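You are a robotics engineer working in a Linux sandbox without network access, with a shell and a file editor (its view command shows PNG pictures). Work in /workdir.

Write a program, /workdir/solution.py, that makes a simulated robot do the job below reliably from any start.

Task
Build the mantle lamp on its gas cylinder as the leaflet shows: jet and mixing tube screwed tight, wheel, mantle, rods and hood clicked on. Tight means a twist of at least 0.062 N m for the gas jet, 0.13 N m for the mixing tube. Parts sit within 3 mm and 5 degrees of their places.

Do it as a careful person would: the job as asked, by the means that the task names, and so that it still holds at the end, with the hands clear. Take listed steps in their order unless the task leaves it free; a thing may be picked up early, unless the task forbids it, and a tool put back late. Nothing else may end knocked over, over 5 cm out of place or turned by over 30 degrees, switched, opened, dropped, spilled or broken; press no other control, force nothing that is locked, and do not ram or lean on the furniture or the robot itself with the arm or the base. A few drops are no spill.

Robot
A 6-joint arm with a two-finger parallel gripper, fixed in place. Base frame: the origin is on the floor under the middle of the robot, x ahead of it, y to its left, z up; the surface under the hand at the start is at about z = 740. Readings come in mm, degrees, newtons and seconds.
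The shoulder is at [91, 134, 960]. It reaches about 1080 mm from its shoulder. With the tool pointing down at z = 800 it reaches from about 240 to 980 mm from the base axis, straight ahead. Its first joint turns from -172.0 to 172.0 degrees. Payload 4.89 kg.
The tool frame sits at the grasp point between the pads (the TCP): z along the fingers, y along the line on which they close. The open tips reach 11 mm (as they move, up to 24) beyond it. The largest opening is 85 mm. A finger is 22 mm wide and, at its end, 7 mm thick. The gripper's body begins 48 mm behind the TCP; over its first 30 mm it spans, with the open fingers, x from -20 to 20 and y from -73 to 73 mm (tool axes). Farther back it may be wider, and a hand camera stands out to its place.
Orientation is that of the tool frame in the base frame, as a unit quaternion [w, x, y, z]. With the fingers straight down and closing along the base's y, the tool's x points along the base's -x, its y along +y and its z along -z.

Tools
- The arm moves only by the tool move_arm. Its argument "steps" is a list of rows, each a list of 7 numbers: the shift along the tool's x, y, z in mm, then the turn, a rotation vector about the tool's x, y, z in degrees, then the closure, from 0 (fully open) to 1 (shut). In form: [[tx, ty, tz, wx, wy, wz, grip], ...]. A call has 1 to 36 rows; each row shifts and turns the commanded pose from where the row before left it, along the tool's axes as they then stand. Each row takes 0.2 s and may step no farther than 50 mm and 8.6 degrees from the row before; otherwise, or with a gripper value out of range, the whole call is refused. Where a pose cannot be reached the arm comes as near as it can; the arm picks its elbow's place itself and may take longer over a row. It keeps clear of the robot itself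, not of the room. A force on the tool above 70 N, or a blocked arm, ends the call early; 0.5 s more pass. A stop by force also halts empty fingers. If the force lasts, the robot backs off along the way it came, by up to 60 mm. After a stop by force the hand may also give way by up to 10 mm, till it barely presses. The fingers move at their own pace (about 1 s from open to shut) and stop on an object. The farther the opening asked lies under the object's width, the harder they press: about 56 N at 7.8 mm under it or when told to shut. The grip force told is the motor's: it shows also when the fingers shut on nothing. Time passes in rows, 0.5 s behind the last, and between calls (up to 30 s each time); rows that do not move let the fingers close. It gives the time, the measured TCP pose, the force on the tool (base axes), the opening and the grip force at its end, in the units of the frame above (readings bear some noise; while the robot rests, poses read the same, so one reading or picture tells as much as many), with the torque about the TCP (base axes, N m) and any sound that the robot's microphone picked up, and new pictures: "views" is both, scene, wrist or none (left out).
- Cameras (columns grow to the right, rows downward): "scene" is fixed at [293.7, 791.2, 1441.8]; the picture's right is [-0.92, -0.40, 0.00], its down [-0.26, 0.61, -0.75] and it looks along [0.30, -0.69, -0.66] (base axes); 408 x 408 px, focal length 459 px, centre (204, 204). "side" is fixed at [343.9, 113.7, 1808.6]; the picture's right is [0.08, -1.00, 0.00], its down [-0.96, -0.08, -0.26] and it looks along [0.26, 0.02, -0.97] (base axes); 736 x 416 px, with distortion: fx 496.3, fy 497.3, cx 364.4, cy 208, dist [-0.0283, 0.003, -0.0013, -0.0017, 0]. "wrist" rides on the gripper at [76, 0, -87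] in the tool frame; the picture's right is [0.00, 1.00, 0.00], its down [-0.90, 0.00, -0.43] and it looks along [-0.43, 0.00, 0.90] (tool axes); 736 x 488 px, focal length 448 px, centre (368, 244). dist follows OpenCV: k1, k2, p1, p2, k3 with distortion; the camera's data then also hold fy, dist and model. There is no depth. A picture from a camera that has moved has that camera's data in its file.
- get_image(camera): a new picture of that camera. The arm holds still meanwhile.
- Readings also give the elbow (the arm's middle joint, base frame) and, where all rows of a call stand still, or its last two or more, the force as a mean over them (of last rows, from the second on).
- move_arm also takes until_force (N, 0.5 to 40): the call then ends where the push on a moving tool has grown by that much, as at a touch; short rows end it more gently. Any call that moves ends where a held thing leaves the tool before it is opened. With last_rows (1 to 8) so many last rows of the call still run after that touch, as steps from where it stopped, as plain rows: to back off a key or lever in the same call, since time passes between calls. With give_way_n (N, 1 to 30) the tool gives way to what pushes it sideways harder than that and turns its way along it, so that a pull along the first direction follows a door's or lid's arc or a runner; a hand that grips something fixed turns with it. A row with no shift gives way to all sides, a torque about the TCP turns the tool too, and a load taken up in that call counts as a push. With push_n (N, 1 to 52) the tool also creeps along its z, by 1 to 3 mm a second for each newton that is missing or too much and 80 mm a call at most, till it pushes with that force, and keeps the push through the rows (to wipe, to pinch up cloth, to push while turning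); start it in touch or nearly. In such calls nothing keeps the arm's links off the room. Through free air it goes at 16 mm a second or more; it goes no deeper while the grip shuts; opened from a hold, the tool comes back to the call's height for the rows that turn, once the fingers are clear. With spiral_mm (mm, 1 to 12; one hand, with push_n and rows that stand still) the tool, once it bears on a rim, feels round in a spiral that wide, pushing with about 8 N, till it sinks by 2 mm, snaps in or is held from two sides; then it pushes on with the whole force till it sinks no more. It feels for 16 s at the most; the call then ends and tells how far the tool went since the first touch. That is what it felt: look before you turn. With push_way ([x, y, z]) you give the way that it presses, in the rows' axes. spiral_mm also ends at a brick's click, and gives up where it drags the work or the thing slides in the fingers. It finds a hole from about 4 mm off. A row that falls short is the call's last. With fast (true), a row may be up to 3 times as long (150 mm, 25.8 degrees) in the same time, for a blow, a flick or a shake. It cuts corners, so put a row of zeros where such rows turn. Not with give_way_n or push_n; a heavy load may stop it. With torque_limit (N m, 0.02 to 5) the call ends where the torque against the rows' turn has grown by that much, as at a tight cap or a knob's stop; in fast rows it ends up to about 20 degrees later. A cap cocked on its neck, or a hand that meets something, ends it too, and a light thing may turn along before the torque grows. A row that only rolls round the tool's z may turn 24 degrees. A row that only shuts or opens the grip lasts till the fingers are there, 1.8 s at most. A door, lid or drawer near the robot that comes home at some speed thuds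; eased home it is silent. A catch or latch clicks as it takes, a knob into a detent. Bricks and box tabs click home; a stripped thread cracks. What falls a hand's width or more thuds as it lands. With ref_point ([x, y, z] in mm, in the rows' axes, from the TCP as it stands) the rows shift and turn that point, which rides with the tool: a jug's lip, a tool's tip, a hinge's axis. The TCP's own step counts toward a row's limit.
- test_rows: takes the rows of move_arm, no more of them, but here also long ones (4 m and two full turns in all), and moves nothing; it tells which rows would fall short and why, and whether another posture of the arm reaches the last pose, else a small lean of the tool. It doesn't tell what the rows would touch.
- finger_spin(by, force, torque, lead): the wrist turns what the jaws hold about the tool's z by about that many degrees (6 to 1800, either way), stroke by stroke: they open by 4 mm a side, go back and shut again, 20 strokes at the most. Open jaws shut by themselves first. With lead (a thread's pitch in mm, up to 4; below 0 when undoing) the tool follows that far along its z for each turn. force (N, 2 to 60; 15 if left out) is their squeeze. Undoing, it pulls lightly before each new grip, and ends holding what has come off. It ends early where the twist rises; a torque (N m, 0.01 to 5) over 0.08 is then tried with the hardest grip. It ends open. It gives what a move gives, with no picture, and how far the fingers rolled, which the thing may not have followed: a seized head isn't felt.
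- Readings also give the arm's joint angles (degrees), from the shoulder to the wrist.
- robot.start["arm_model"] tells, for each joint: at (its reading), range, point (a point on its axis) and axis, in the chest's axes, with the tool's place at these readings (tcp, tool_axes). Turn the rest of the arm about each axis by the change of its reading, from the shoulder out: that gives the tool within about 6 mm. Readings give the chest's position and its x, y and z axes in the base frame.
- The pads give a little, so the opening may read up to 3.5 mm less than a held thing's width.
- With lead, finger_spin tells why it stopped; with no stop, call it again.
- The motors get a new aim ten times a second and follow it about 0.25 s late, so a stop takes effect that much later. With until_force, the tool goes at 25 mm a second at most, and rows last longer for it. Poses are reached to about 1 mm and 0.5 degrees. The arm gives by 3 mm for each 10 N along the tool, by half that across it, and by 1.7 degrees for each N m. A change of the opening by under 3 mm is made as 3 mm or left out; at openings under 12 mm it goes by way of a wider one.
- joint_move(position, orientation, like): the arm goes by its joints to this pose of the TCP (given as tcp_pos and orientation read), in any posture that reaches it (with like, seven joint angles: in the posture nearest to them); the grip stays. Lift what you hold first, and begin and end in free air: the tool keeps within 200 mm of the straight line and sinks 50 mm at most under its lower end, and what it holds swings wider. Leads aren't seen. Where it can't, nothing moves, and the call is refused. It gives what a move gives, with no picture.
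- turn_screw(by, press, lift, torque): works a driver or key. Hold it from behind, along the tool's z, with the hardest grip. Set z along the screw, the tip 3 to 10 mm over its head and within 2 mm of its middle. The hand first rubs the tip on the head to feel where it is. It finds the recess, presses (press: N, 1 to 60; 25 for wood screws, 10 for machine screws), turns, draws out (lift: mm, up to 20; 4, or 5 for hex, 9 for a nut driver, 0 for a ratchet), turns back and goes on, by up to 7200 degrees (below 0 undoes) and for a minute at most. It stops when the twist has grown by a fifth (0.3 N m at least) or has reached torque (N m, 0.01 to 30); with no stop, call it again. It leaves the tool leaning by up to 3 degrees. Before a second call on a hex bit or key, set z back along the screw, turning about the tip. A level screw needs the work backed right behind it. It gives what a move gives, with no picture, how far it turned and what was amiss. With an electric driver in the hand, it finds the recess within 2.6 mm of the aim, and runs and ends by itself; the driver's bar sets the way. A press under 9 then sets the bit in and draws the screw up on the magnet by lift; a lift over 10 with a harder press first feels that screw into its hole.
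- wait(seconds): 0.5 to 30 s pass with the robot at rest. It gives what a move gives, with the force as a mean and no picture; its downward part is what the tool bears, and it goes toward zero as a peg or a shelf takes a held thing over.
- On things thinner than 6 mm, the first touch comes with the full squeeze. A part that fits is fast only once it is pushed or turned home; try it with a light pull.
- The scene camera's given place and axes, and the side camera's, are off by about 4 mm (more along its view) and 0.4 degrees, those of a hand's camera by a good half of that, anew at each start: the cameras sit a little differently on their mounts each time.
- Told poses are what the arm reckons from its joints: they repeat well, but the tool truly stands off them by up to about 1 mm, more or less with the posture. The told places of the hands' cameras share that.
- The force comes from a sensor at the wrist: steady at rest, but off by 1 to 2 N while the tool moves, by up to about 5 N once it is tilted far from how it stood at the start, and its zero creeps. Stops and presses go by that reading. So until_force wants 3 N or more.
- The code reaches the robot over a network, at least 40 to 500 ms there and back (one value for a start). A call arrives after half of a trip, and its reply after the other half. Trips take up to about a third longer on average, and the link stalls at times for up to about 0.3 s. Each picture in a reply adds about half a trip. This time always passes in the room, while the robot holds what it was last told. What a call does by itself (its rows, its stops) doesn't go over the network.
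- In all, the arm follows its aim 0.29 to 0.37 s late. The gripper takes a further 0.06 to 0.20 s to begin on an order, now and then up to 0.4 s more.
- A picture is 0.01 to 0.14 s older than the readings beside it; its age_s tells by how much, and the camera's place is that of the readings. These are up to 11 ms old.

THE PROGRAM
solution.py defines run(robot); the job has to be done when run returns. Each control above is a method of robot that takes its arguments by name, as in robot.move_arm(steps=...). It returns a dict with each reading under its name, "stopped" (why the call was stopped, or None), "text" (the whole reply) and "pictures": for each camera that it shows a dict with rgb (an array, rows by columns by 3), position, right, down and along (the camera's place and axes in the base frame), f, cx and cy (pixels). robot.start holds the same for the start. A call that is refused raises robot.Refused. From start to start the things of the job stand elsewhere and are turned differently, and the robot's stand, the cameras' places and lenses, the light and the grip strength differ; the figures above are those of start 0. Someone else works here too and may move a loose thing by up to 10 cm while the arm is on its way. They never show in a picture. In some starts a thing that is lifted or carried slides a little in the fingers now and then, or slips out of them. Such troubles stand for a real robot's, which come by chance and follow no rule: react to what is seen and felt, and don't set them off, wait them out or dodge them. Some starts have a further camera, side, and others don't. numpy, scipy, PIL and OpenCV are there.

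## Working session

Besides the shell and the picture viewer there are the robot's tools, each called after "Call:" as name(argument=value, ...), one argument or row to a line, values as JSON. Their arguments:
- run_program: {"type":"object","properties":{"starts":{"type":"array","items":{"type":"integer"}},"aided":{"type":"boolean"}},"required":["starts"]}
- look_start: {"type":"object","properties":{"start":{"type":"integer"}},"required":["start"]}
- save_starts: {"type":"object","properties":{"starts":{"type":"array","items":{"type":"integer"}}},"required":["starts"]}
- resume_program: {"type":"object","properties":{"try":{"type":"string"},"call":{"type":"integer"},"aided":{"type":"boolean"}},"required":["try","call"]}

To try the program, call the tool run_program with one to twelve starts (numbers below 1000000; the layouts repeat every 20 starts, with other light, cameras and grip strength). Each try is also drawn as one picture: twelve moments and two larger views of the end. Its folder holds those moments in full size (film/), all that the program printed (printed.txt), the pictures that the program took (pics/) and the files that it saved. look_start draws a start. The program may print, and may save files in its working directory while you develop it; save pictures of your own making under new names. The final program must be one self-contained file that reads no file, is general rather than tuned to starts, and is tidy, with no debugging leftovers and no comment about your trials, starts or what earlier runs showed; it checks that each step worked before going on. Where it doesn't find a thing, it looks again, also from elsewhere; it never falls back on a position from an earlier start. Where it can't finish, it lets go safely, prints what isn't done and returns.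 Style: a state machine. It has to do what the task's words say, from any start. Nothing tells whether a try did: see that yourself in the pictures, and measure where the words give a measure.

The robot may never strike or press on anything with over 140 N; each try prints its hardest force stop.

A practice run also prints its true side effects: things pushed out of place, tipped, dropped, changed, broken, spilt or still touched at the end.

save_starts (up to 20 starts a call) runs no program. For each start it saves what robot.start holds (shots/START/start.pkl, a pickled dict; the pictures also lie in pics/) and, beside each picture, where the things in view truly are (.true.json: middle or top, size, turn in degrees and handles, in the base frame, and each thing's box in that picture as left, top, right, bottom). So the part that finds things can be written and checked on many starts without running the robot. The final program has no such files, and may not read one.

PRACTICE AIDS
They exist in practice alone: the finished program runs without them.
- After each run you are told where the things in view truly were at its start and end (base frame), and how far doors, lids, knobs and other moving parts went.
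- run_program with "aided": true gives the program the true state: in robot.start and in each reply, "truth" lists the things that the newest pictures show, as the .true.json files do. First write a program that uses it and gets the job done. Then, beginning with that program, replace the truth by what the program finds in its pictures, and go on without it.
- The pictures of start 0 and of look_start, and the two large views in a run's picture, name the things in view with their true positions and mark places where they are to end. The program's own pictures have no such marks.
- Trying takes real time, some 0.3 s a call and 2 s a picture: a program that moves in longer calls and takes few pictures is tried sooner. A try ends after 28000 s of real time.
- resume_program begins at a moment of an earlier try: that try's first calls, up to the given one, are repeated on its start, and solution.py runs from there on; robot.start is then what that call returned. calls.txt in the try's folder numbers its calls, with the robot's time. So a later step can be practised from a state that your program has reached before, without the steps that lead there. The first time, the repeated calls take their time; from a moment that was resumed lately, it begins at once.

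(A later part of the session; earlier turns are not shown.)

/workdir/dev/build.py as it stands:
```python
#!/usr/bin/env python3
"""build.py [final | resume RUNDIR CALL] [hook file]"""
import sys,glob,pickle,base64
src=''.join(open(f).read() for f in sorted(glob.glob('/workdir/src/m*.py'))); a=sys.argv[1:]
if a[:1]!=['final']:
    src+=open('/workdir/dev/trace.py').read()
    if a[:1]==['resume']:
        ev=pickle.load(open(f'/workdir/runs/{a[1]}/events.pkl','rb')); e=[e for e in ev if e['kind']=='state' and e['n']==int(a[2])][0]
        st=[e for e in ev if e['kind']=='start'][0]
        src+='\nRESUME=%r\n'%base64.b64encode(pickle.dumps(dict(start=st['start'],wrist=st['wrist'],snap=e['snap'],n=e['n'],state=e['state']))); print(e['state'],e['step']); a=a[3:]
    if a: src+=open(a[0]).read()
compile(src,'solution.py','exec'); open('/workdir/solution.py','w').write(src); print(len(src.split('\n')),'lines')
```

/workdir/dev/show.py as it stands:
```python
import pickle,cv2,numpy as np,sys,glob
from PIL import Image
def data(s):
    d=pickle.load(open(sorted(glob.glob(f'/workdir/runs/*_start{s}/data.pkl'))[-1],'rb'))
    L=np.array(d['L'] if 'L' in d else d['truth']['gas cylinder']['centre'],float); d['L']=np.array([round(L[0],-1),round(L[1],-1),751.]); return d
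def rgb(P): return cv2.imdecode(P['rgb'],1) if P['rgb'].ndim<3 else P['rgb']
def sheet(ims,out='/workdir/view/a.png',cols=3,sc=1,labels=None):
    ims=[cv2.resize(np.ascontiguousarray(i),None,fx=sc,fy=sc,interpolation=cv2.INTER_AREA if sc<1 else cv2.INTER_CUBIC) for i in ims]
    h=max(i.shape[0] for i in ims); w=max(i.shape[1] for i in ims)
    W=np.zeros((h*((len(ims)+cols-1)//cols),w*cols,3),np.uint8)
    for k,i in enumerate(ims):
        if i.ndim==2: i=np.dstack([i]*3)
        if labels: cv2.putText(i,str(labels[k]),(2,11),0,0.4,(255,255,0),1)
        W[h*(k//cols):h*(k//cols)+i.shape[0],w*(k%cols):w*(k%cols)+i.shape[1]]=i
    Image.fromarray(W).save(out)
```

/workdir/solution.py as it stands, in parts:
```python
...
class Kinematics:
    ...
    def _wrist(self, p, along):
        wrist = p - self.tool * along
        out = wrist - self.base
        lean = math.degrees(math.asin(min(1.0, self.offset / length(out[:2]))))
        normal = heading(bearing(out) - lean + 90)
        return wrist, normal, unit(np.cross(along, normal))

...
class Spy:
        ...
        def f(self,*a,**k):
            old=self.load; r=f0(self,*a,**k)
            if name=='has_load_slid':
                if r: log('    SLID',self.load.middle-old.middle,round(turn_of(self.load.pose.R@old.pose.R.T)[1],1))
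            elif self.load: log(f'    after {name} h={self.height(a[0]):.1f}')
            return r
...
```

```bash
cd /workdir && cut -c1-210 runs/035_start103/log.txt | head -44
```

```text
PUT_BACK rod 0 (call 175) 
  176 t694 move2  p[777.2 306.7 982. ] F[-0.7  0.3  0.2] w6.8  
  177 t698 move15  p[614.9 450.9 877.3] F[ 0.  -0.3  0.7] w6.8 PIC 
    truth [615.0, 450.0, 836.0] tilt 1 yaw -89.0 truth-belief [ 0.4 -0.6  0.6]
  178 t700 move4  p[616.3 451.  876.3] F[-0.2  0.2  0.4] w6.8  
  179 t701 move4  p[615.8 450.5 876.5] F[-0.3 -0.2  0.5] w6.8  
  180 t703 move4  p[615.8 450.5 876.3] F[-0.3  0.1  0.4] w6.8  
  181 t705 move21 {'until_force': 4} p[615.7 450.4 866.5] F[0.4 0.3 1.1] w6.8  STOP stopped in row 8: the force on the tool changed by as much as was asked; the commanded pose now lies on the row's line, as far
    after lower h=25.3
  182 t716 move3 {'push_n': 8, 'spiral_mm': 9} p[614.4 452.  840. ] F[-0.3  0.2  1.5] w6.8  STOP stopped in row 3: it sank and bears again, or is held from two sides; the commanded pose is now the measured one 
    after feel h=-1.2
  183 t717 move1  p[614.4 452.  840. ] F[-0.3 -0.1  0.7] w6.8  
  184 t719 move1  p[614.4 452.1 840. ] F[-0.3  0.2  0.9] w20.0  
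  185 t720 move5  p[614.4 452.1 895.1] F[-0.3  0.   0.1] w20.0  
FIND_PART rod 0 (call 185) 
  186 t724 move12  p[616.6 543.  918.9] F[-0.1  0.2  0.6] w84.8 PIC 
    truth [614.0, 450.0, 799.0] tilt 0 yaw -89.0 truth-belief [-1.5 -0.1 -0.3]
  187 t726 move7  p[616.9 358.3 918.8] F[-0.3  0.3  0.7] w84.8 PIC 
    truth [614.0, 450.0, 799.0] tilt 0 yaw -89.0 truth-belief [-1.5 -0.1 -0.3]
PICK rod 0 (call 187) (0, array([-0.3, -1. ,  0. ]), np.float64(0.1))
  188 t730 move12  p[614.3 449.9 896.1] F[-0.1  0.   0.4] w20.4 PIC 
    truth [614.0, 450.0, 799.0] tilt 0 yaw -89.0 truth-belief [-0.6  0.4  0.1]
  189 t734 move12 {'until_force': 6} p[614.5 450.1 840.9] F[-0.6 -0.3  0.5] w20.4  
  190 t736 move1  p[614.5 450.  841.1] F[-0.8 -0.3  0.5] w6.8  
  191 t737 move4  p[614.8 450.1 880.4] F[-0.2  0.1  0.1] w6.8  
SET_ON rod 0 (call 191) 
  192 t742 move16  p[777.  305.6 987. ] F[-0.1  0.3  0.3] w6.8 PIC 
    truth [777.0, 305.0, 945.0] tilt 0 yaw -148.0 truth-belief [ 0.2 -0.4 -0.1]
  193 t743 move4  p[777.1 305.8 986.7] F[-0.2 -0.4  0.7] w6.8  
  194 t747 move13 {'until_force': 4} p[777.1 305.8 968.5] F[-0.6 -0.1  1.6] w6.8  STOP stopped in row 12: the force on the tool changed by as much as was asked; the commanded pose now lies on the row's line, as
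    after lower h=1.3
  195 t748 move1  p[777.  305.8 968.4] F[-0.5 -0.3  4.6] w6.8  
  196 t749 move1  p[777.  305.8 968.3] F[-0.9 -0.5  8.5] w6.8  
  197 t750 move1  p[777.  305.8 968.2] F[-1.5 -0.1 12.1] w6.8  
  198 t751 move1  p[776.5 305.6 967.1] F[-3.2 -0.8 14.4] w6.8   heard: snap
    after press h=-0.1
  199 t752 move1  p[776.3 305.6 967.1] F[0.1 0.4 1.1] w6.8  
  200 t754 move1  p[776.4 305.6 967.1] F[-0.1  0.1  0.9] w20.0  
  201 t756 move5  p[ 776.3  305.8 1022. ] F[-0.7 -0.1  0.3] w20.0  
CHECK rod 0 (call 201) 
  202 t758 move5  p[ 759.2  389.7 1025.3] F[ 0.3 -0.6 -1.4] w85.2 PIC 
    truth [776.0, 306.0, 925.0] tilt 0 yaw -148.0 truth-belief [-0.9  0.7 -0.3]
  203 t760 move7  p[ 758.8  221.5 1026. ] F[ 0.   0.3 -1.6] w85.2 PIC 
    truth [776.0, 306.0, 925.0] tilt 0 yaw -148.0 truth-belief [-0.9  0.7 -0.3]
```

```bash
cd /workdir && python dev/build.py final && awk 'length>120{print FILENAME": "FNR": "length}' solution.py; python -m pyflakes solution.py 2>&1 | head; python - <<'E'
import ast,re
s=open('/workdir/solution.py').read(); t=ast.parse(s)
names=[n.name for n in ast.walk(t) if isinstance(n,(ast.FunctionDef,ast.ClassDef))]+[x.id for n in t.body if isinstance(n,ast.Assign) for x in n.targets if isinstance(x,ast.Name)]
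print('used once only:',[n for n in names if len(re.findall(r'\b'+n+r'\b',s))<2])
print(re.findall(r'open\(|pickle|truth|start \d+',s))
E
sed -n 1,28p solution.py
```

```text
1880 lines
python3.13: No module named pyflakes
used once only: ['__matmul__', 'find_lamp', 'survey', 'find_part', 'shift_part', 'pick', 'set_on', 'check', 'tighten', 'put_back', 'give_up']
[]
"""Builds the mantle lamp on its gas cylinder, in the order of the leaflet.

The wrist camera finds every part by its colour and then fits the part's outline to several
pictures. A model of the hand and of the bench picks grips and paths that touch nothing else.
Parts are set on by feel, and each step is checked before the next one begins.

Lengths are in mm, angles in degrees, forces in N and torques in N m.
"""
import itertools
import math
from collections import Counter, namedtuple
from enum import Enum, auto
from functools import cached_property

import cv2
import numpy as np
from scipy.spatial import ConvexHull
from scipy.spatial.transform import Rotation


class Trouble(Exception):
    """A step did not go as planned; it may be tried again."""


class Obstacle(Trouble):
    """The arm met something that it did not know of."""
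```

Call:
run_program(
  starts=[112,113,114,115,116,117,118,119,120,121,122,123],
)

```text
start 112: the program ran to its end; ended at 876 s after 305 calls; force stops 0; side effects: none; picture: runs/036_start112/film.png
truly, at the start (base frame, mm): lamp dish middle [612.0, 515.0, 758.0], turned -74.0 degrees; spacer ring middle [495.0, 260.0, 756.0], turned -90.0 degrees; air sleeve middle [444.0, 110.0, 757.0], turned -83.0 degrees; lamp glass middle [589.0, 53.0, 799.0], turned 145.0 degrees; valve wheel middle [489.0, 330.0, 765.0], turned -90.0 degrees; gas jet middle [479.0, 170.0, 756.0], turned 62.0 degrees; mixing tube middle [527.0, 177.0, 763.0], turned -69.0 degrees; lamp mantle middle [501.0, -169.0, 758.0], turned -135.0 degrees; guard rod middle [515.0, 520.0, 799.0], turned -90.0 degrees; guard rod middle [515.0, 480.0, 799.0], turned -90.0 degrees; guard rod middle [515.0, 440.0, 799.0], turned -90.0 degrees; guard rod middle [515.0, 400.0, 799.0], turned -90.0 degrees; lamp hood middle [622.0, -171.0, 769.0], turned -176.0 degrees; gas cylinder middle [639.0, 220.0, 826.0], turned -90.0 degrees; mantle lamp board middle [585.0, 220.0, 758.0], turned -90.0 degrees
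truly, at the end (base frame, mm): lamp dish middle [640.0, 220.0, 880.0], turned 179.0 degrees; spacer ring middle [641.0, 220.0, 885.0], turned -103.0 degrees; air sleeve middle [641.0, 220.0, 910.0], turned -74.0 degrees; lamp glass middle [640.0, 220.0, 925.0], turned 160.0 degrees; valve wheel middle [559.0, 220.0, 861.0], turned -90.0 degrees; gas jet middle [640.0, 220.0, 903.0], turned 32.0 degrees; mixing tube middle [640.0, 220.0, 912.0], turned -55.0 degrees; lamp mantle middle [640.0, 220.0, 948.0], turned -116.0 degrees; guard rod middle [605.0, 185.0, 925.0], turned -120.0 degrees; guard rod middle [605.0, 256.0, 925.0], turned -180.0 degrees; guard rod middle [676.0, 255.0, 925.0], turned -150.0 degrees; guard rod middle [675.0, 184.0, 925.0], turned -180.0 degrees; lamp hood middle [640.0, 220.0, 986.0], turned -133.0 degrees; gas cylinder middle [639.0, 220.0, 826.0], turned -90.0 degrees; mantle lamp board middle [585.0, 220.0, 758.0], turned -90.0 degrees

start 113: the program ran to its end; ended at 872 s after 296 calls; force stops 0; side effects: none; picture: runs/036_start113/film.png
truly, at the start (base frame, mm): lamp dish middle [636.0, 463.0, 758.0], turned 116.0 degrees; spacer ring middle [512.0, 326.0, 756.0], turned 151.0 degrees; air sleeve middle [473.0, 101.0, 757.0], turned 14.0 degrees; lamp glass middle [645.0, 105.0, 799.0], turned -90.0 degrees; valve wheel middle [489.0, 380.0, 765.0], turned -90.0 degrees; gas jet middle [571.0, 126.0, 756.0], turned -52.0 degrees; mixing tube middle [522.0, 180.0, 763.0], turned -72.0 degrees; lamp mantle middle [727.0, -36.0, 764.0], turned 165.0 degrees; guard rod middle [515.0, 570.0, 799.0], turned -90.0 degrees; guard rod middle [515.0, 530.0, 799.0], turned -90.0 degrees; guard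 rod middle [515.0, 490.0, 799.0], turned -90.0 degrees; guard rod middle [515.0, 450.0, 799.0], turned -90.0 degrees; lamp hood middle [621.0, -82.0, 771.0], turned 165.0 degrees; gas cylinder middle [639.0, 270.0, 826.0], turned -90.0 degrees; mantle lamp board middle [585.0, 270.0, 758.0], turned -90.0 degrees
truly, at the end (base frame, mm): lamp dish middle [640.0, 270.0, 880.0], turned 90.0 degrees; spacer ring middle [640.0, 270.0, 885.0], turned 175.0 degrees; air sleeve middle [641.0, 271.0, 910.0], turned 15.0 degrees; lamp glass middle [641.0, 270.0, 925.0], turned -89.0 degrees; valve wheel middle [559.0, 270.0, 861.0], turned -90.0 degrees; gas jet middle [640.0, 270.0, 903.0], turned -105.0 degrees; mixing tube middle [640.0, 270.0, 912.0], turned -52.0 degrees; lamp mantle middle [640.0, 270.0, 948.0], turned -150.0 degrees; guard rod middle [675.0, 235.0, 925.0], turned -150.0 degrees; guard rod middle [605.0, 235.0, 925.0], turned -150.0 degrees; guard rod middle [604.0, 305.0, 925.0], turned 180.0 degrees; lamp hood middle [640.0, 270.0, 986.0], turned -159.0 degrees; gas cylinder middle [639.0, 270.0, 826.0], turned -90.0 degrees; mantle lamp board middle [585.0, 270.0, 758.0], turned -90.0 degrees

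start 114: the program ran to its end; ended at 834 s after 306 calls; force stops 0; side effects: none; picture: runs/036_start114/film.png
truly, at the start (base frame, mm): lamp dish middle [718.0, 316.0, 758.0], turned -113.0 degrees; spacer ring middle [595.0, 160.0, 756.0], turned -90.0 degrees; air sleeve middle [530.0, -132.0, 757.0], turned 98.0 degrees; lamp glass middle [745.0, -45.0, 799.0], turned -90.0 degrees; valve wheel middle [589.0, 230.0, 765.0], turned -90.0 degrees; gas jet middle [521.0, -185.0, 756.0], turned 136.0 degrees; mixing tube middle [625.0, 106.0, 763.0], turned 139.0 degrees; lamp mantle middle [589.0, -185.0, 764.0], turned -118.0 degrees; guard rod middle [615.0, 420.0, 799.0], turned -90.0 degrees; guard rod middle [615.0, 380.0, 799.0], turned -90.0 degrees; guard rod middle [615.0, 340.0, 799.0], turned -90.0 degrees; guard rod middle [615.0, 300.0, 799.0], turned -90.0 degrees; lamp hood middle [742.0, -206.0, 771.0], turned -128.0 degrees
truly, at the end (base frame, mm): lamp dish middle [740.0, 120.0, 880.0], turned -180.0 degrees; spacer ring middle [740.0, 121.0, 885.0], turned -94.0 degrees; air sleeve middle [740.0, 120.0, 910.0], turned 127.0 degrees; lamp glass middle [740.0, 120.0, 925.0], turned -30.0 degrees; valve wheel middle [659.0, 120.0, 861.0], turned -90.0 degrees; gas jet middle [740.0, 120.0, 903.0], turned 91.0 degrees; mixing tube middle [740.0, 120.0, 912.0], turned -95.0 degrees; lamp mantle middle [740.0, 120.0, 948.0], turned -165.0 degrees; guard rod middle [776.0, 85.0, 925.0], turned -135.0 degrees; guard rod middle [705.0, 84.0, 925.0], turned -149.0 degrees; guard rod middle [705.0, 155.0, 925.0], turned 180.0 degrees; guard rod middle [775.0, 155.0, 925.0], turned -150.0 degrees; lamp hood middle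 [740.0, 120.0, 986.0], turned -97.0 degrees; gas cylinder middle [739.0, 120.0, 826.0], turned -90.0 degrees; mantle lamp board middle [685.0, 120.0, 758.0], turned -90.0 degrees

start 115: the program ran to its end; ended at 1022 s after 335 calls; force stops 0; side effects: none; picture: runs/036_start115/film.png
truly, at the start (base frame, mm): lamp dish middle [800.0, 441.0, 758.0], turned -112.0 degrees; spacer ring middle [645.0, 310.0, 756.0], turned -90.0 degrees; air sleeve middle [603.0, 211.0, 757.0], turned 163.0 degrees; lamp glass middle [636.0, 77.0, 799.0], turned -70.0 degrees; valve wheel middle [639.0, 380.0, 765.0], turned -90.0 degrees; gas jet middle [555.0, 228.0, 745.0], turned 150.0 degrees; mixing tube middle [657.0, 183.0, 763.0], turned -10.0 degrees; lamp mantle middle [616.0, -60.0, 764.0], turned 172.0 degrees; guard rod middle [665.0, 570.0, 799.0], turned -90.0 degrees; guard rod middle [665.0, 530.0, 799.0], turned -90.0 degrees; guard rod middle [665.0, 490.0, 799.0], turned -90.0 degrees; guard rod middle [665.0, 450.0, 799.0], turned -90.0 degrees; lamp hood middle [826.0, -58.0, 771.0], turned -136.0 degrees; gas cylinder middle [789.0, 270.0, 826.0], turned -90.0 degrees; mantle lamp board middle [735.0, 270.0, 758.0], turned -90.0 degrees
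truly, at the end (base frame, mm): lamp dish middle [790.0, 270.0, 880.0], turned -180.0 degrees; spacer ring middle [790.0, 270.0, 885.0], turned -104.0 degrees; air sleeve middle [790.0, 270.0, 910.0], turned 153.0 degrees; lamp glass middle [791.0, 271.0, 925.0], turned -72.0 degrees; valve wheel middle [709.0, 270.0, 861.0], turned -90.0 degrees; gas jet middle [790.0, 270.0, 903.0], turned 30.0 degrees; mixing tube middle [790.0, 270.0, 912.0], turned 134.0 degrees; lamp mantle middle [790.0, 270.0, 948.0], turned 151.0 degrees; guard rod middle [826.0, 235.0, 925.0], turned -120.0 degrees; guard rod middle [755.0, 235.0, 925.0], turned -150.0 degrees; guard rod middle [755.0, 306.0, 925.0], turned -180.0 degrees; guard rod middle [825.0, 306.0, 925.0], turned -150.0 degrees; lamp hood middle [790.0, 270.0, 986.0], turned -105.0 degrees; gas cylinder middle [789.0, 270.0, 826.0], turned -90.0 degrees; mantle lamp board middle [735.0, 270.0, 758.0], turned -90.0 degrees

start 116: the program ran to its end; ended at 915 s after 312 calls; force stops 0; side effects: none; picture: runs/036_start116/film.png
truly, at the start (base frame, mm): lamp dish middle [682.0, 507.0, 758.0], turned -84.0 degrees; spacer ring middle [551.0, 238.0, 756.0], turned -149.0 degrees; air sleeve middle [485.0, 196.0, 757.0], turned -118.0 degrees; lamp glass middle [689.0, 119.0, 799.0], turned -100.0 degrees; valve wheel middle [539.0, 380.0, 765.0], turned -90.0 degrees; gas jet middle [510.0, 307.0, 756.0], turned -97.0 degrees; mixing tube middle [547.0, 187.0, 763.0], turned -2.0 degrees; lamp mantle middle [582.0, -3.0, 764.0], turned -142.0 degrees; guard rod middle [565.0, 570.0, 799.0], turned -90.0 degrees; guard rod middle [565.0, 530.0, 799.0], turned -90.0 degrees;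 guard rod middle [565.0, 490.0, 799.0], turned -90.0 degrees; guard rod middle [565.0, 450.0, 799.0], turned -90.0 degrees; lamp hood middle [709.0, -87.0, 771.0], turned -103.0 degrees
truly, at the end (base frame, mm): lamp dish middle [691.0, 271.0, 880.0], turned -90.0 degrees; spacer ring middle [691.0, 271.0, 885.0], turned 138.0 degrees; air sleeve middle [690.0, 271.0, 910.0], turned -125.0 degrees; lamp glass middle [691.0, 270.0, 925.0], turned -100.0 degrees; valve wheel middle [609.0, 270.0, 861.0], turned -90.0 degrees; gas jet middle [690.0, 270.0, 903.0], turned -16.0 degrees; mixing tube middle [690.0, 270.0, 912.0], turned 111.0 degrees; lamp mantle middle [690.0, 270.0, 948.0], turned -60.0 degrees; guard rod middle [726.0, 306.0, 925.0], turned -120.0 degrees; guard rod middle [726.0, 235.0, 925.0], turned -180.0 degrees; guard rod middle [655.0, 235.0, 925.0], turned -150.0 degrees; guard rod middle [655.0, 306.0, 925.0], turned 180.0 degrees; lamp hood middle [691.0, 271.0, 986.0], turned -68.0 degrees; gas cylinder middle [689.0, 270.0, 826.0], turned -90.0 degrees; mantle lamp board middle [635.0, 270.0, 758.0], turned -90.0 degrees

start 117: the program ran to its end; ended at 1019 s after 349 calls; force stops 0; side effects: none; picture: runs/036_start117/film.png
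truly, at the start (base frame, mm): lamp dish middle [834.0, 397.0, 758.0], turned 19.0 degrees; spacer ring middle [717.0, 112.0, 756.0], turned -115.0 degrees; air sleeve middle [656.0, -43.0, 757.0], turned 6.0 degrees; lamp glass middle [855.0, -68.0, 799.0], turned 141.0 degrees; valve wheel middle [689.0, 230.0, 765.0], turned -90.0 degrees; gas jet middle [649.0, -76.0, 756.0], turned -71.0 degrees; mixing tube middle [724.0, 33.0, 763.0], turned -16.0 degrees; lamp mantle middle [773.0, -284.0, 753.0], turned -81.0 degrees; guard rod middle [715.0, 420.0, 799.0], turned -90.0 degrees; guard rod middle [715.0, 380.0, 799.0], turned -90.0 degrees; guard rod middle [715.0, 340.0, 799.0], turned -90.0 degrees; guard rod middle [715.0, 300.0, 799.0], turned -90.0 degrees; lamp hood middle [896.0, -206.0, 771.0], turned 177.0 degrees
truly, at the end (base frame, mm): lamp dish middle [840.0, 120.0, 880.0], turned -2.0 degrees; spacer ring middle [840.0, 120.0, 885.0], turned -140.0 degrees; air sleeve middle [840.0, 120.0, 910.0], turned 22.0 degrees; lamp glass middle [840.0, 120.0, 925.0], turned 154.0 degrees; valve wheel middle [759.0, 120.0, 861.0], turned -90.0 degrees; gas jet middle [840.0, 120.0, 903.0], turned -165.0 degrees; mixing tube middle [840.0, 120.0, 912.0], turned 125.0 degrees; lamp mantle middle [840.0, 120.0, 948.0], turned -165.0 degrees; guard rod middle [874.0, 84.0, 925.0], turned -135.0 degrees; guard rod middle [804.0, 86.0, 925.0], turned -150.0 degrees; guard rod middle [806.0, 157.0, 925.0], turned -180.0 degrees; guard rod middle [877.0, 154.0, 925.0], turned -165.0 degrees; lamp hood middle [840.0, 120.0, 986.0], turned -156.0 degrees; gas cylinder middle [839.0, 120.0, 826.0], turned -90.0 degrees; mantle lamp board middle [785.0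, 120.0, 758.0], turned -90.0 degrees
tube: the part slipped out of the fingers
tube: the part slipped out of the fingers

start 118: the program ran to its end; ended at 999 s after 356 calls; force stops 0; side effects: none; picture: runs/036_start118/film.png
truly, at the start (base frame, mm): lamp dish middle [605.0, 286.0, 758.0], turned 102.0 degrees; spacer ring middle [496.0, 72.0, 756.0], turned -131.0 degrees; air sleeve middle [408.0, -83.0, 753.0], turned -21.0 degrees; lamp glass middle [617.0, -46.0, 799.0], turned -108.0 degrees; valve wheel middle [489.0, 230.0, 765.0], turned -90.0 degrees; gas jet middle [458.0, -71.0, 756.0], turned 131.0 degrees; mixing tube middle [503.0, 15.0, 763.0], turned -115.0 degrees; lamp mantle middle [545.0, -302.0, 753.0], turned -94.0 degrees; guard rod middle [515.0, 420.0, 799.0], turned -90.0 degrees; guard rod middle [515.0, 380.0, 799.0], turned -90.0 degrees; guard rod middle [515.0, 340.0, 799.0], turned -90.0 degrees; guard rod middle [515.0, 300.0, 799.0], turned -90.0 degrees; lamp hood middle [658.0, -225.0, 771.0], turned 14.0 degrees; gas cylinder middle [639.0, 120.0, 826.0], turned -90.0 degrees; mantle lamp board middle [585.0, 120.0, 758.0], turned -90.0 degrees
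truly, at the end (base frame, mm): lamp dish middle [640.0, 120.0, 880.0], turned 90.0 degrees; spacer ring middle [640.0, 120.0, 885.0], turned -106.0 degrees; air sleeve middle [640.0, 120.0, 910.0], turned -34.0 degrees; lamp glass middle [640.0, 120.0, 925.0], turned -63.0 degrees; valve wheel middle [559.0, 120.0, 861.0], turned -90.0 degrees; gas jet middle [640.0, 120.0, 903.0], turned 21.0 degrees; mixing tube middle [640.0, 120.0, 912.0], turned 159.0 degrees; lamp mantle middle [640.0, 120.0, 948.0], turned -165.0 degrees; guard rod middle [676.0, 84.0, 925.0], turned -135.0 degrees; guard rod middle [605.0, 84.0, 925.0], turned -150.0 degrees; guard rod middle [605.0, 155.0, 925.0], turned -180.0 degrees; guard rod middle [676.0, 155.0, 925.0], turned -150.0 degrees; lamp hood middle [640.0, 120.0, 986.0], turned 47.0 degrees; gas cylinder middle [639.0, 120.0, 826.0], turned -90.0 degrees; mantle lamp board middle [585.0, 120.0, 758.0], turned -90.0 degrees

start 119: the program ran to its end; ended at 832 s after 284 calls; force stops 0; side effects: none; picture: runs/036_start119/film.png
truly, at the start (base frame, mm): lamp dish middle [712.0, 309.0, 758.0], turned 87.0 degrees; spacer ring middle [605.0, 139.0, 756.0], turned 25.0 degrees; air sleeve middle [525.0, 164.0, 757.0], turned -14.0 degrees; lamp glass middle [745.0, -45.0, 799.0], turned -90.0 degrees; valve wheel middle [589.0, 230.0, 765.0], turned -90.0 degrees; gas jet middle [562.0, 267.0, 756.0], turned -67.0 degrees; mixing tube middle [600.0, 70.0, 773.0], turned -90.0 degrees; lamp mantle middle [801.0, -135.0, 765.0], turned 68.0 degrees; guard rod middle [615.0, 420.0, 799.0], turned -90.0 degrees; guard rod middle [615.0, 380.0, 799.0], turned -90.0 degrees; guard rod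 middle [615.0, 340.0, 799.0], turned -90.0 degrees; guard rod middle [615.0, 300.0, 799.0], turned -90.0 degrees; lamp hood middle [749.0, -240.0, 771.0], turned 98.0 degrees; mantle lamp board middle [685.0, 120.0, 758.0], turned -90.0 degrees
truly, at the end (base frame, mm): lamp dish middle [741.0, 120.0, 880.0], turned 0.0 degrees; spacer ring middle [739.0, 120.0, 885.0], turned 67.0 degrees; air sleeve middle [740.0, 120.0, 910.0], turned -17.0 degrees; lamp glass middle [740.0, 119.0, 925.0], turned -74.0 degrees; valve wheel middle [659.0, 120.0, 861.0], turned -90.0 degrees; gas jet middle [740.0, 120.0, 903.0], turned -164.0 degrees; mixing tube middle [740.0, 120.0, 912.0], turned -140.0 degrees; lamp mantle middle [740.0, 120.0, 948.0], turned -165.0 degrees; guard rod middle [776.0, 85.0, 925.0], turned -135.0 degrees; guard rod middle [705.0, 85.0, 925.0], turned -149.0 degrees; guard rod middle [705.0, 155.0, 925.0], turned -179.0 degrees; guard rod middle [776.0, 155.0, 925.0], turned -150.0 degrees; lamp hood middle [741.0, 120.0, 986.0], turned 131.0 degrees; gas cylinder middle [739.0, 120.0, 826.0], turned -90.0 degrees; mantle lamp board middle [685.0, 120.0, 758.0], turned -90.0 degrees

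start 120: the program ran to its end; ended at 926 s after 309 calls; force stops 0; side effects: none; picture: runs/036_start120/film.png
truly, at the start (base frame, mm): lamp dish middle [654.0, 443.0, 758.0], turned -82.0 degrees; spacer ring middle [559.0, 209.0, 756.0], turned 46.0 degrees; air sleeve middle [620.0, 11.0, 757.0], turned -18.0 degrees; lamp glass middle [712.0, 23.0, 799.0], turned 158.0 degrees; valve wheel middle [539.0, 280.0, 765.0], turned -90.0 degrees; gas jet middle [620.0, 304.0, 756.0], turned 81.0 degrees; mixing tube middle [546.0, 141.0, 763.0], turned -161.0 degrees; lamp mantle middle [504.0, -123.0, 765.0], turned 109.0 degrees; guard rod middle [565.0, 470.0, 799.0], turned -90.0 degrees; guard rod middle [565.0, 430.0, 799.0], turned -90.0 degrees; guard rod middle [565.0, 390.0, 799.0], turned -90.0 degrees; guard rod middle [565.0, 350.0, 799.0], turned -90.0 degrees; lamp hood middle [646.0, -228.0, 767.0], turned 90.0 degrees; gas cylinder middle [689.0, 170.0, 826.0], turned -90.0 degrees; mantle lamp board middle [635.0, 170.0, 758.0], turned -90.0 degrees
truly, at the end (base frame, mm): lamp dish middle [690.0, 170.0, 880.0], turned 179.0 degrees; spacer ring middle [690.0, 170.0, 885.0], turned 53.0 degrees; air sleeve middle [691.0, 170.0, 910.0], turned -13.0 degrees; lamp glass middle [690.0, 170.0, 925.0], turned 174.0 degrees; valve wheel middle [609.0, 170.0, 861.0], turned -90.0 degrees; gas jet middle [690.0, 170.0, 903.0], turned 90.0 degrees; mixing tube middle [690.0, 170.0, 912.0], turned -168.0 degrees; lamp mantle middle [690.0, 170.0, 948.0], turned 166.0 degrees; guard rod middle [655.0, 135.0, 925.0], turned -105.0 degrees; guard rod middle [655.0, 205.0, 925.0], turned -180.0 degrees; guard rod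 middle [726.0, 205.0, 925.0], turned -150.0 degrees; guard rod middle [725.0, 134.0, 925.0], turned 180.0 degrees; lamp hood middle [690.0, 170.0, 986.0], turned 136.0 degrees; gas cylinder middle [689.0, 170.0, 826.0], turned -90.0 degrees; mantle lamp board middle [635.0, 170.0, 758.0], turned -90.0 degrees

start 121: the program ran to its end; ended at 870 s after 312 calls; force stops 0; side effects: none; picture: runs/036_start121/film.png
truly, at the start (base frame, mm): lamp dish middle [807.0, 441.0, 758.0], turned -180.0 degrees; spacer ring middle [724.0, 293.0, 756.0], turned -16.0 degrees; air sleeve middle [651.0, 121.0, 757.0], turned 68.0 degrees; lamp glass middle [819.0, 125.0, 799.0], turned -179.0 degrees; valve wheel middle [689.0, 380.0, 765.0], turned -90.0 degrees; gas jet middle [745.0, 144.0, 756.0], turned -105.0 degrees; mixing tube middle [700.0, 220.0, 773.0], turned -90.0 degrees; lamp mantle middle [721.0, -74.0, 765.0], turned -50.0 degrees; guard rod middle [715.0, 570.0, 799.0], turned -90.0 degrees; guard rod middle [715.0, 530.0, 799.0], turned -90.0 degrees; guard rod middle [715.0, 490.0, 799.0], turned -90.0 degrees; guard rod middle [715.0, 450.0, 799.0], turned -90.0 degrees; lamp hood middle [855.0, -35.0, 771.0], turned -90.0 degrees
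truly, at the end (base frame, mm): lamp dish middle [840.0, 270.0, 880.0], turned 90.0 degrees; spacer ring middle [840.0, 270.0, 885.0], turned 14.0 degrees; air sleeve middle [840.0, 270.0, 910.0], turned 76.0 degrees; lamp glass middle [841.0, 269.0, 925.0], turned -166.0 degrees; valve wheel middle [759.0, 270.0, 861.0], turned -90.0 degrees; gas jet middle [840.0, 270.0, 903.0], turned -165.0 degrees; mixing tube middle [840.0, 270.0, 912.0], turned -54.0 degrees; lamp mantle middle [840.0, 270.0, 948.0], turned -90.0 degrees; guard rod middle [805.0, 235.0, 925.0], turned -105.0 degrees; guard rod middle [805.0, 306.0, 925.0], turned 180.0 degrees; guard rod middle [876.0, 305.0, 925.0], turned -90.0 degrees; guard rod middle [875.0, 235.0, 925.0], turned -90.0 degrees; lamp hood middle [840.0, 270.0, 986.0], turned -62.0 degrees; gas cylinder middle [839.0, 270.0, 826.0], turned -90.0 degrees; mantle lamp board middle [785.0, 270.0, 758.0], turned -90.0 degrees

start 122: the program ran to its end; ended at 947 s after 346 calls; force stops 0; side effects: none; picture: runs/036_start122/film.png
truly, at the start (base frame, mm): lamp dish middle [684.0, 553.0, 758.0], turned 135.0 degrees; spacer ring middle [545.0, 310.0, 756.0], turned -90.0 degrees; air sleeve middle [455.0, 231.0, 752.0], turned 106.0 degrees; lamp glass middle [512.0, 85.0, 799.0], turned -34.0 degrees; valve wheel middle [539.0, 380.0, 765.0], turned -90.0 degrees; gas jet middle [470.0, 465.0, 756.0], turned 40.0 degrees; mixing tube middle [570.0, 201.0, 763.0], turned -62.0 degrees; lamp mantle middle [574.0, -47.0, 765.0], turned -113.0 degrees; guard rod middle [565.0, 570.0, 799.0], turned -90.0 degrees; guard rod middle [565.0, 530.0, 799.0], turned -90.0 degrees; guard rod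 middle [565.0, 490.0, 799.0], turned -90.0 degrees; guard rod middle [565.0, 450.0, 799.0], turned -90.0 degrees; lamp hood middle [706.0, -118.0, 769.0], turned -157.0 degrees; gas cylinder middle [689.0, 270.0, 826.0], turned -90.0 degrees; mantle lamp board middle [635.0, 270.0, 758.0], turned -90.0 degrees
truly, at the end (base frame, mm): lamp dish middle [690.0, 270.0, 880.0], turned 90.0 degrees; spacer ring middle [690.0, 270.0, 885.0], turned -101.0 degrees; air sleeve middle [690.0, 270.0, 910.0], turned 112.0 degrees; lamp glass middle [691.0, 270.0, 925.0], turned -34.0 degrees; valve wheel middle [609.0, 270.0, 861.0], turned -90.0 degrees; gas jet middle [690.0, 270.0, 903.0], turned -151.0 degrees; mixing tube middle [690.0, 270.0, 912.0], turned 134.0 degrees; lamp mantle middle [690.0, 270.0, 948.0], turned -142.0 degrees; guard rod middle [726.0, 235.0, 925.0], turned -135.0 degrees; guard rod middle [655.0, 235.0, 925.0], turned -150.0 degrees; guard rod middle [655.0, 306.0, 925.0], turned -180.0 degrees; guard rod middle [726.0, 306.0, 925.0], turned -150.0 degrees; lamp hood middle [690.0, 270.0, 986.0], turned -110.0 degrees; gas cylinder middle [689.0, 270.0, 826.0], turned -90.0 degrees; mantle lamp board middle [635.0, 270.0, 758.0], turned -90.0 degrees
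tube: the fingers did not close on the part as they should

start 123: the program ran to its end; ended at 865 s after 288 calls; force stops 0; side effects: none; picture: runs/036_start123/film.png
truly, at the start (base frame, mm): lamp dish middle [705.0, 628.0, 758.0], turned -102.0 degrees; spacer ring middle [595.0, 310.0, 756.0], turned -90.0 degrees; air sleeve middle [545.0, 205.0, 757.0], turned 172.0 degrees; lamp glass middle [762.0, 104.0, 799.0], turned -56.0 degrees; valve wheel middle [589.0, 380.0, 765.0], turned -90.0 degrees; gas jet middle [515.0, 93.0, 756.0], turned 138.0 degrees; mixing tube middle [600.0, 220.0, 773.0], turned -90.0 degrees; lamp mantle middle [898.0, -15.0, 754.0], turned 173.0 degrees; guard rod middle [615.0, 570.0, 799.0], turned -90.0 degrees; guard rod middle [615.0, 530.0, 799.0], turned -90.0 degrees; guard rod middle [615.0, 490.0, 799.0], turned -90.0 degrees; guard rod middle [615.0, 450.0, 799.0], turned -90.0 degrees; lamp hood middle [642.0, -65.0, 771.0], turned 132.0 degrees; gas cylinder middle [739.0, 270.0, 826.0], turned -90.0 degrees; mantle lamp board middle [685.0, 270.0, 758.0], turned -90.0 degrees
truly, at the end (base frame, mm): lamp dish middle [740.0, 270.0, 880.0], turned -180.0 degrees; spacer ring middle [740.0, 270.0, 885.0], turned -101.0 degrees; air sleeve middle [740.0, 270.0, 910.0], turned 168.0 degrees; lamp glass middle [740.0, 270.0, 925.0], turned -27.0 degrees; valve wheel middle [659.0, 271.0, 861.0], turned -90.0 degrees; mixing tube middle [740.0, 270.0, 912.0], turned -116.0 degrees; lamp mantle middle [740.0, 270.0, 948.0], turned 98.0 degrees; guard rod middle [776.0, 235.0, 925.0], turned -135.0 degrees; guard rod middle [705.0, 234.0, 925.0], turned -150.0 degrees; guard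 rod middle [705.0, 305.0, 925.0], turned -180.0 degrees; guard rod middle [775.0, 305.0, 925.0], turned -150.0 degrees; lamp hood middle [740.0, 270.0, 986.0], turned 167.0 degrees; gas cylinder middle [739.0, 270.0, 826.0], turned -90.0 degrees; mantle lamp board middle [685.0, 270.0, 758.0], turned -90.0 degrees
```

```bash
cd /workdir/dev && python - <<'E'
from show import *
import json
def pics(run): return sorted(glob.glob(f'/workdir/runs/{run}/pics/*_wrist.png'),key=lambda f:int(f.split('/')[-1].split('_')[0]))
def im(f): return np.array(Image.open(f).convert('RGB'))
a=pics('036_start113'); b=pics('036_start123')
print(len(a),len(b)); print([f.split('/')[-1][:3] for f in b])
A=[a[-12],a[-11],a[-8],a[-7],a[-2],a[-1]]
sheet([im(f) for f in A],out='/workdir/view/a.png',cols=3,sc=0.75,labels=[f.split('/')[-1] for f in A])
B=b[34:50]
sheet([im(f) for f in B],out='/workdir/view/b.png',cols=4,sc=0.55,labels=[f.split('/')[-1] for f in B])
E
grep -c finger_spin /workdir/runs/036_start1*/calls.txt; cmp /workdir/solution.py /workdir/runs/036_start123/solution.py && echo same
```

```text
95 94
['000', '001', '002', '003', '005', '006', '008', '009', '011', '012', '014', '015', '017', '018', '020', '021', '023', '024', '034', '044', '046', '047', '049', '050', '061', '071', '072', '074', '075', '076', '085', '092', '094', '095', '096', '098', '103', '110', '111', '127', '128', '129', '136', '142', '143', '155', '156', '157', '162', '168', '169', '170', '172', '173', '178', '190', '191', '192', '193', '194', '203', '215', '217', '218', '219', '220', '225', '234', '235', '236', '237', '238', '245', '257', '258', '259', '260', '261', '271', '282', '283', '284', '285', '286', '297', '298', '306', '308', '309', '310', '311', '318', '332', '333']
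/workdir/runs/036_start112/calls.txt:6
/workdir/runs/036_start113/calls.txt:6
/workdir/runs/036_start114/calls.txt:6
/workdir/runs/036_start115/calls.txt:6
/workdir/runs/036_start116/calls.txt:6
/workdir/runs/036_start117/calls.txt:6
/workdir/runs/036_start118/calls.txt:6
/workdir/runs/036_start119/calls.txt:6
/workdir/runs/036_start120/calls.txt:6
/workdir/runs/036_start121/calls.txt:6
/workdir/runs/036_start122/calls.txt:6
/workdir/runs/036_start123/calls.txt:6
same
```

View /workdir/runs/036_start113/film.png

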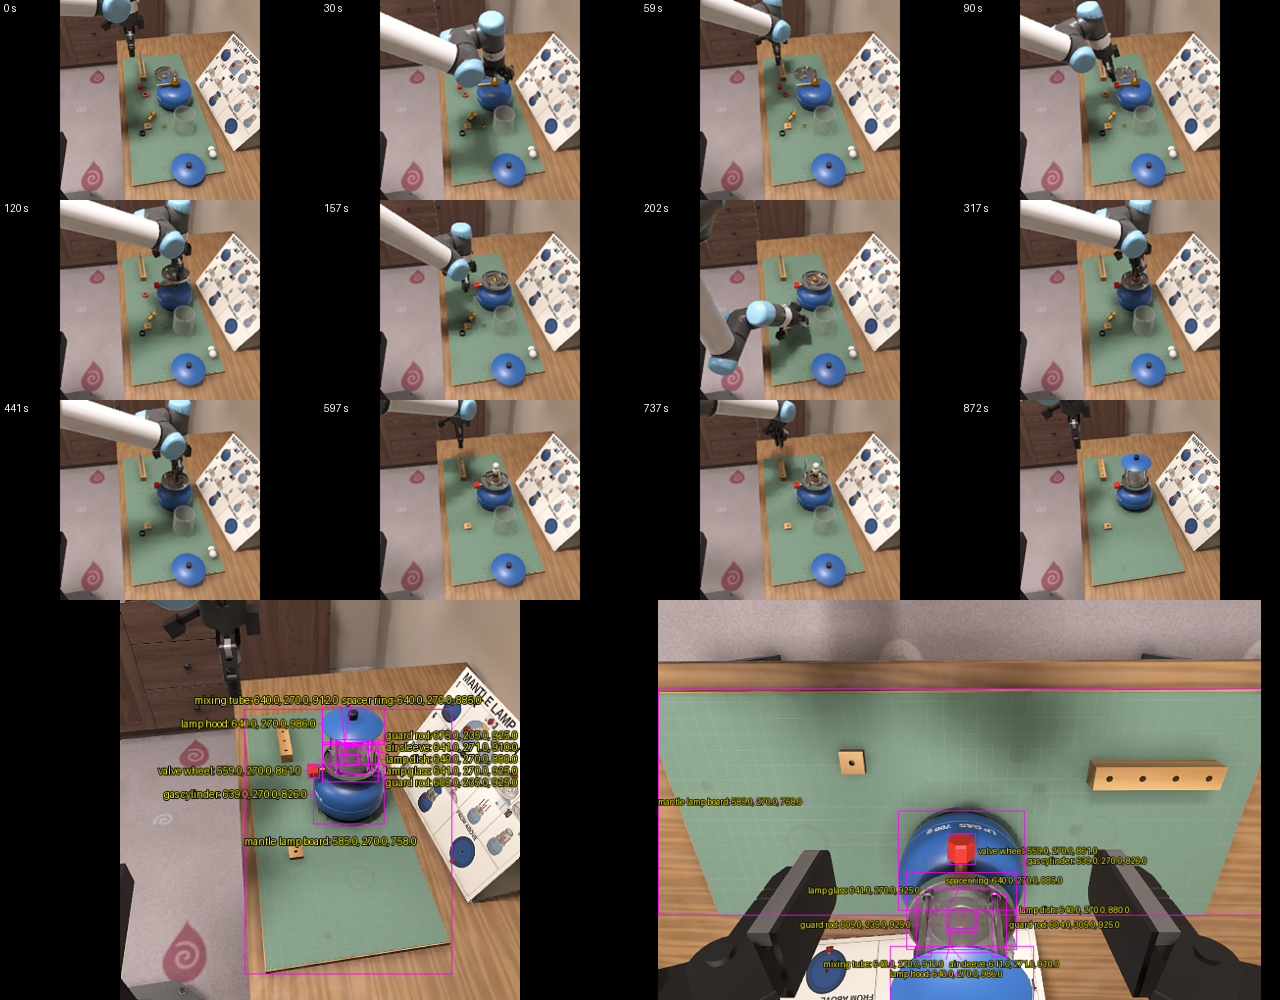

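View /workdir/view/a.png

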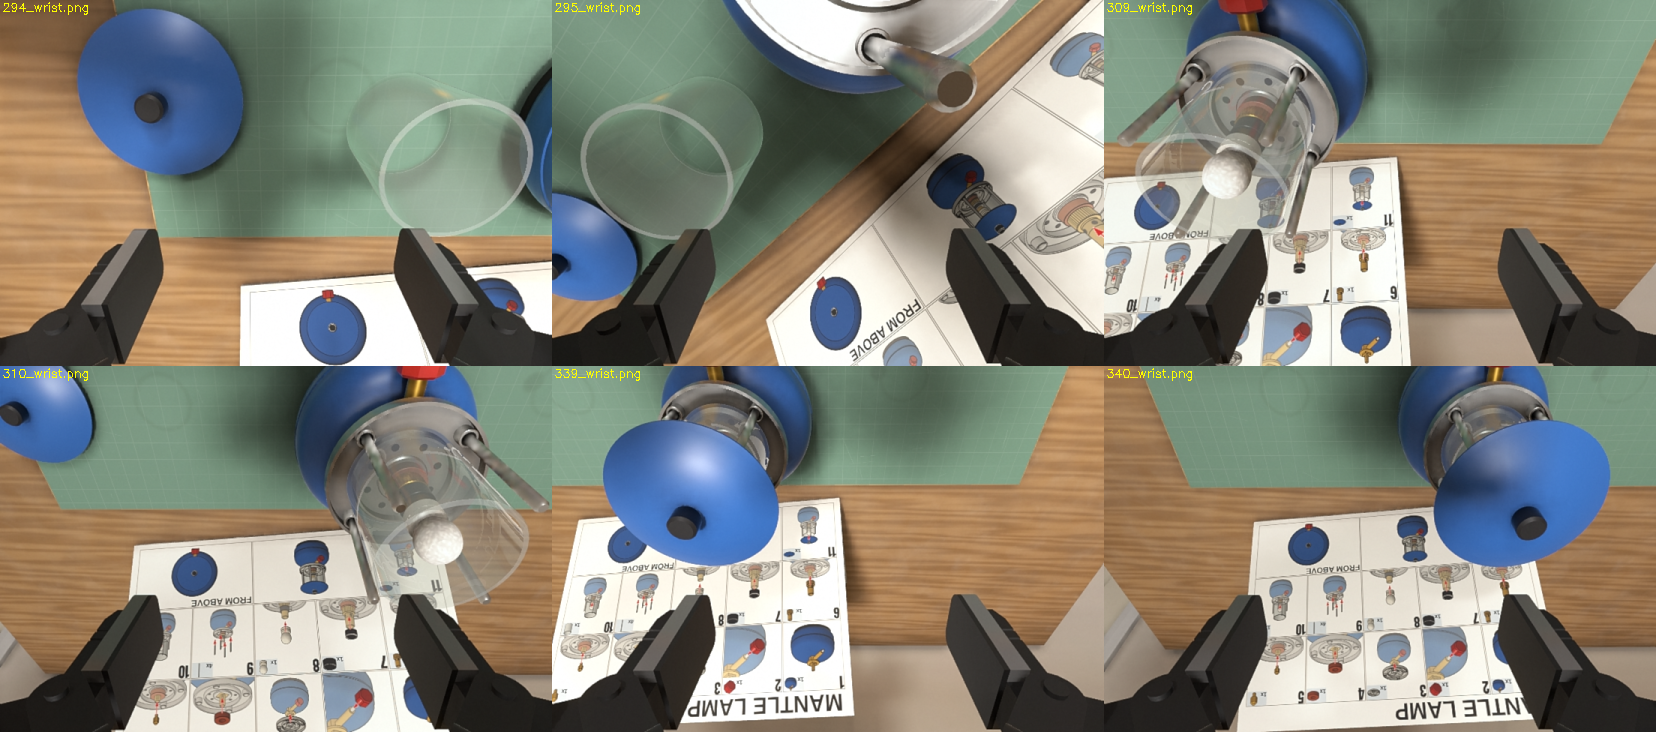

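View /workdir/view/b.png

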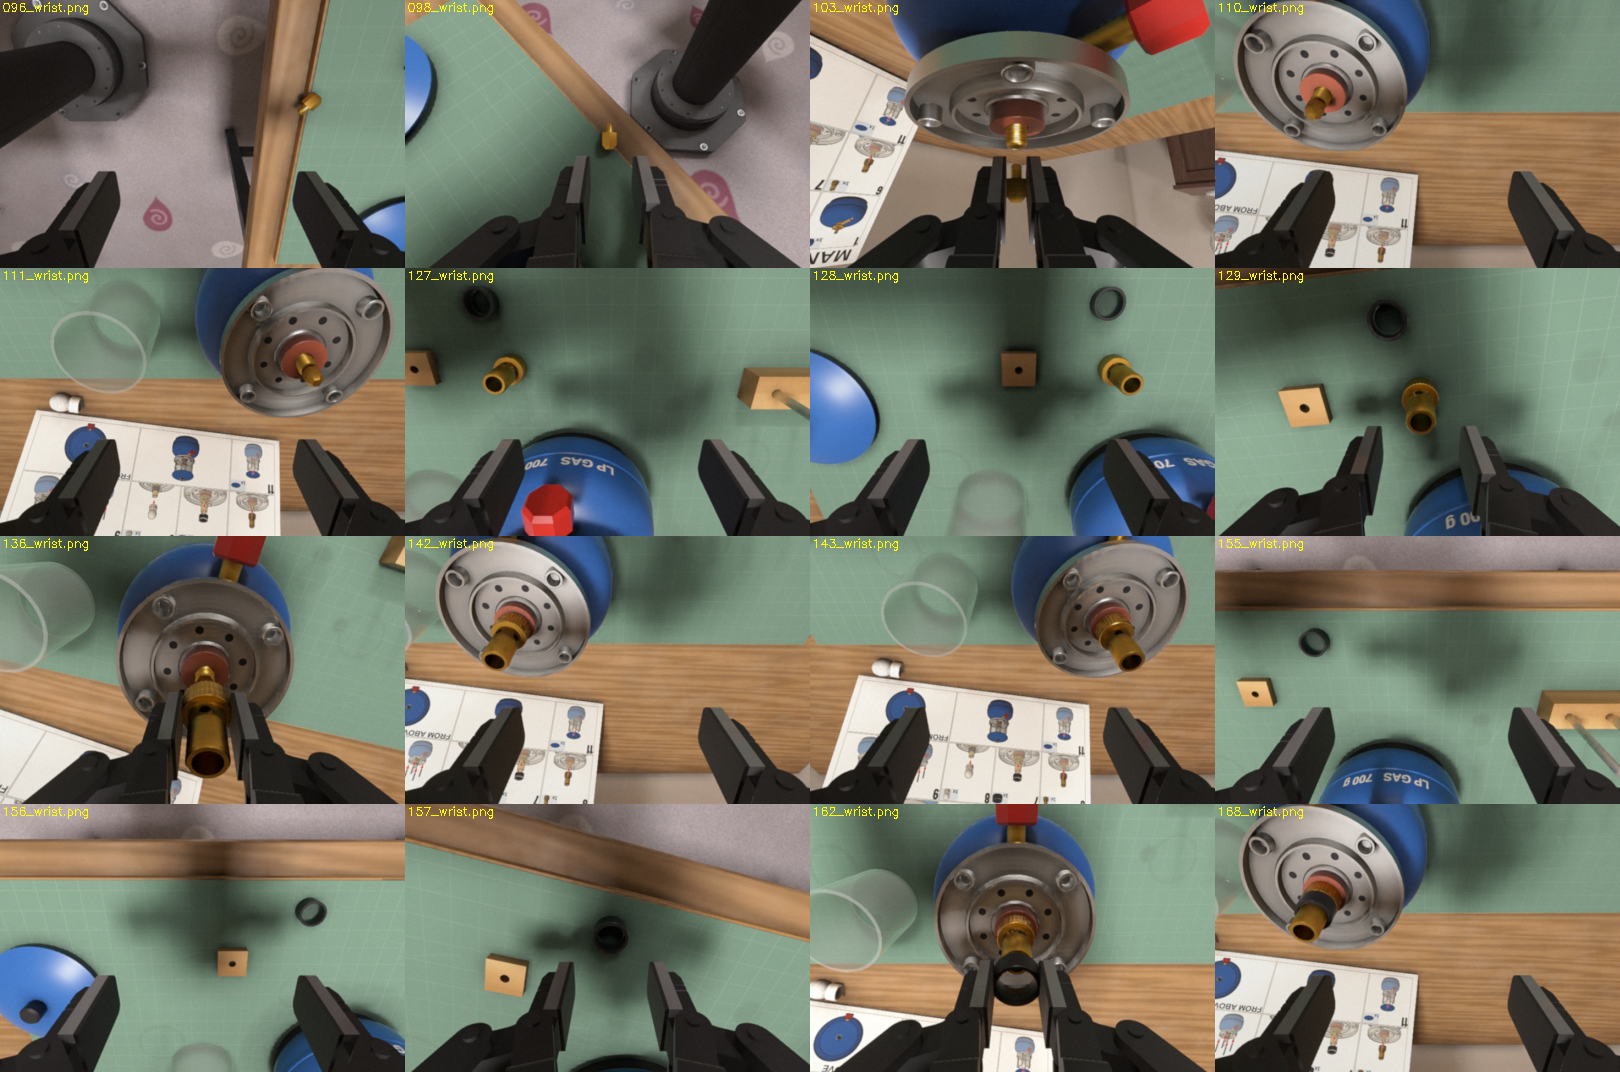

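```bash
cd /workdir/dev && python - <<'E'
from show import *
def pics(run): return sorted(glob.glob(f'/workdir/runs/{run}/pics/*_wrist.png'),key=lambda f:int(f.split('/')[-1].split('_')[0]))
def im(f): return np.array(Image.open(f).convert('RGB'))
a=pics('032_start109'); b=pics('032_start105')
A=[a[-8],a[-7]]+b[36:54]
sheet([im(f) for f in A],out='/workdir/view/a.png',cols=5,sc=0.45,labels=[f.split('/')[-3][-3:]+' '+f.split('/')[-1][:3] for f in A])
E
cd /workdir; for d in runs/036_*; do echo "$d: $(tr '\n' ';' < $d/printed.txt)"; done
```

```text
runs/036_start112: 
runs/036_start113: 
runs/036_start114: 
runs/036_start115: 
runs/036_start116: 
runs/036_start117: tube: the part slipped out of the fingers;tube: the part slipped out of the fingers;
runs/036_start118: 
runs/036_start119: 
runs/036_start120: 
runs/036_start121: 
runs/036_start122: tube: the fingers did not close on the part as they should;
runs/036_start123: 
```

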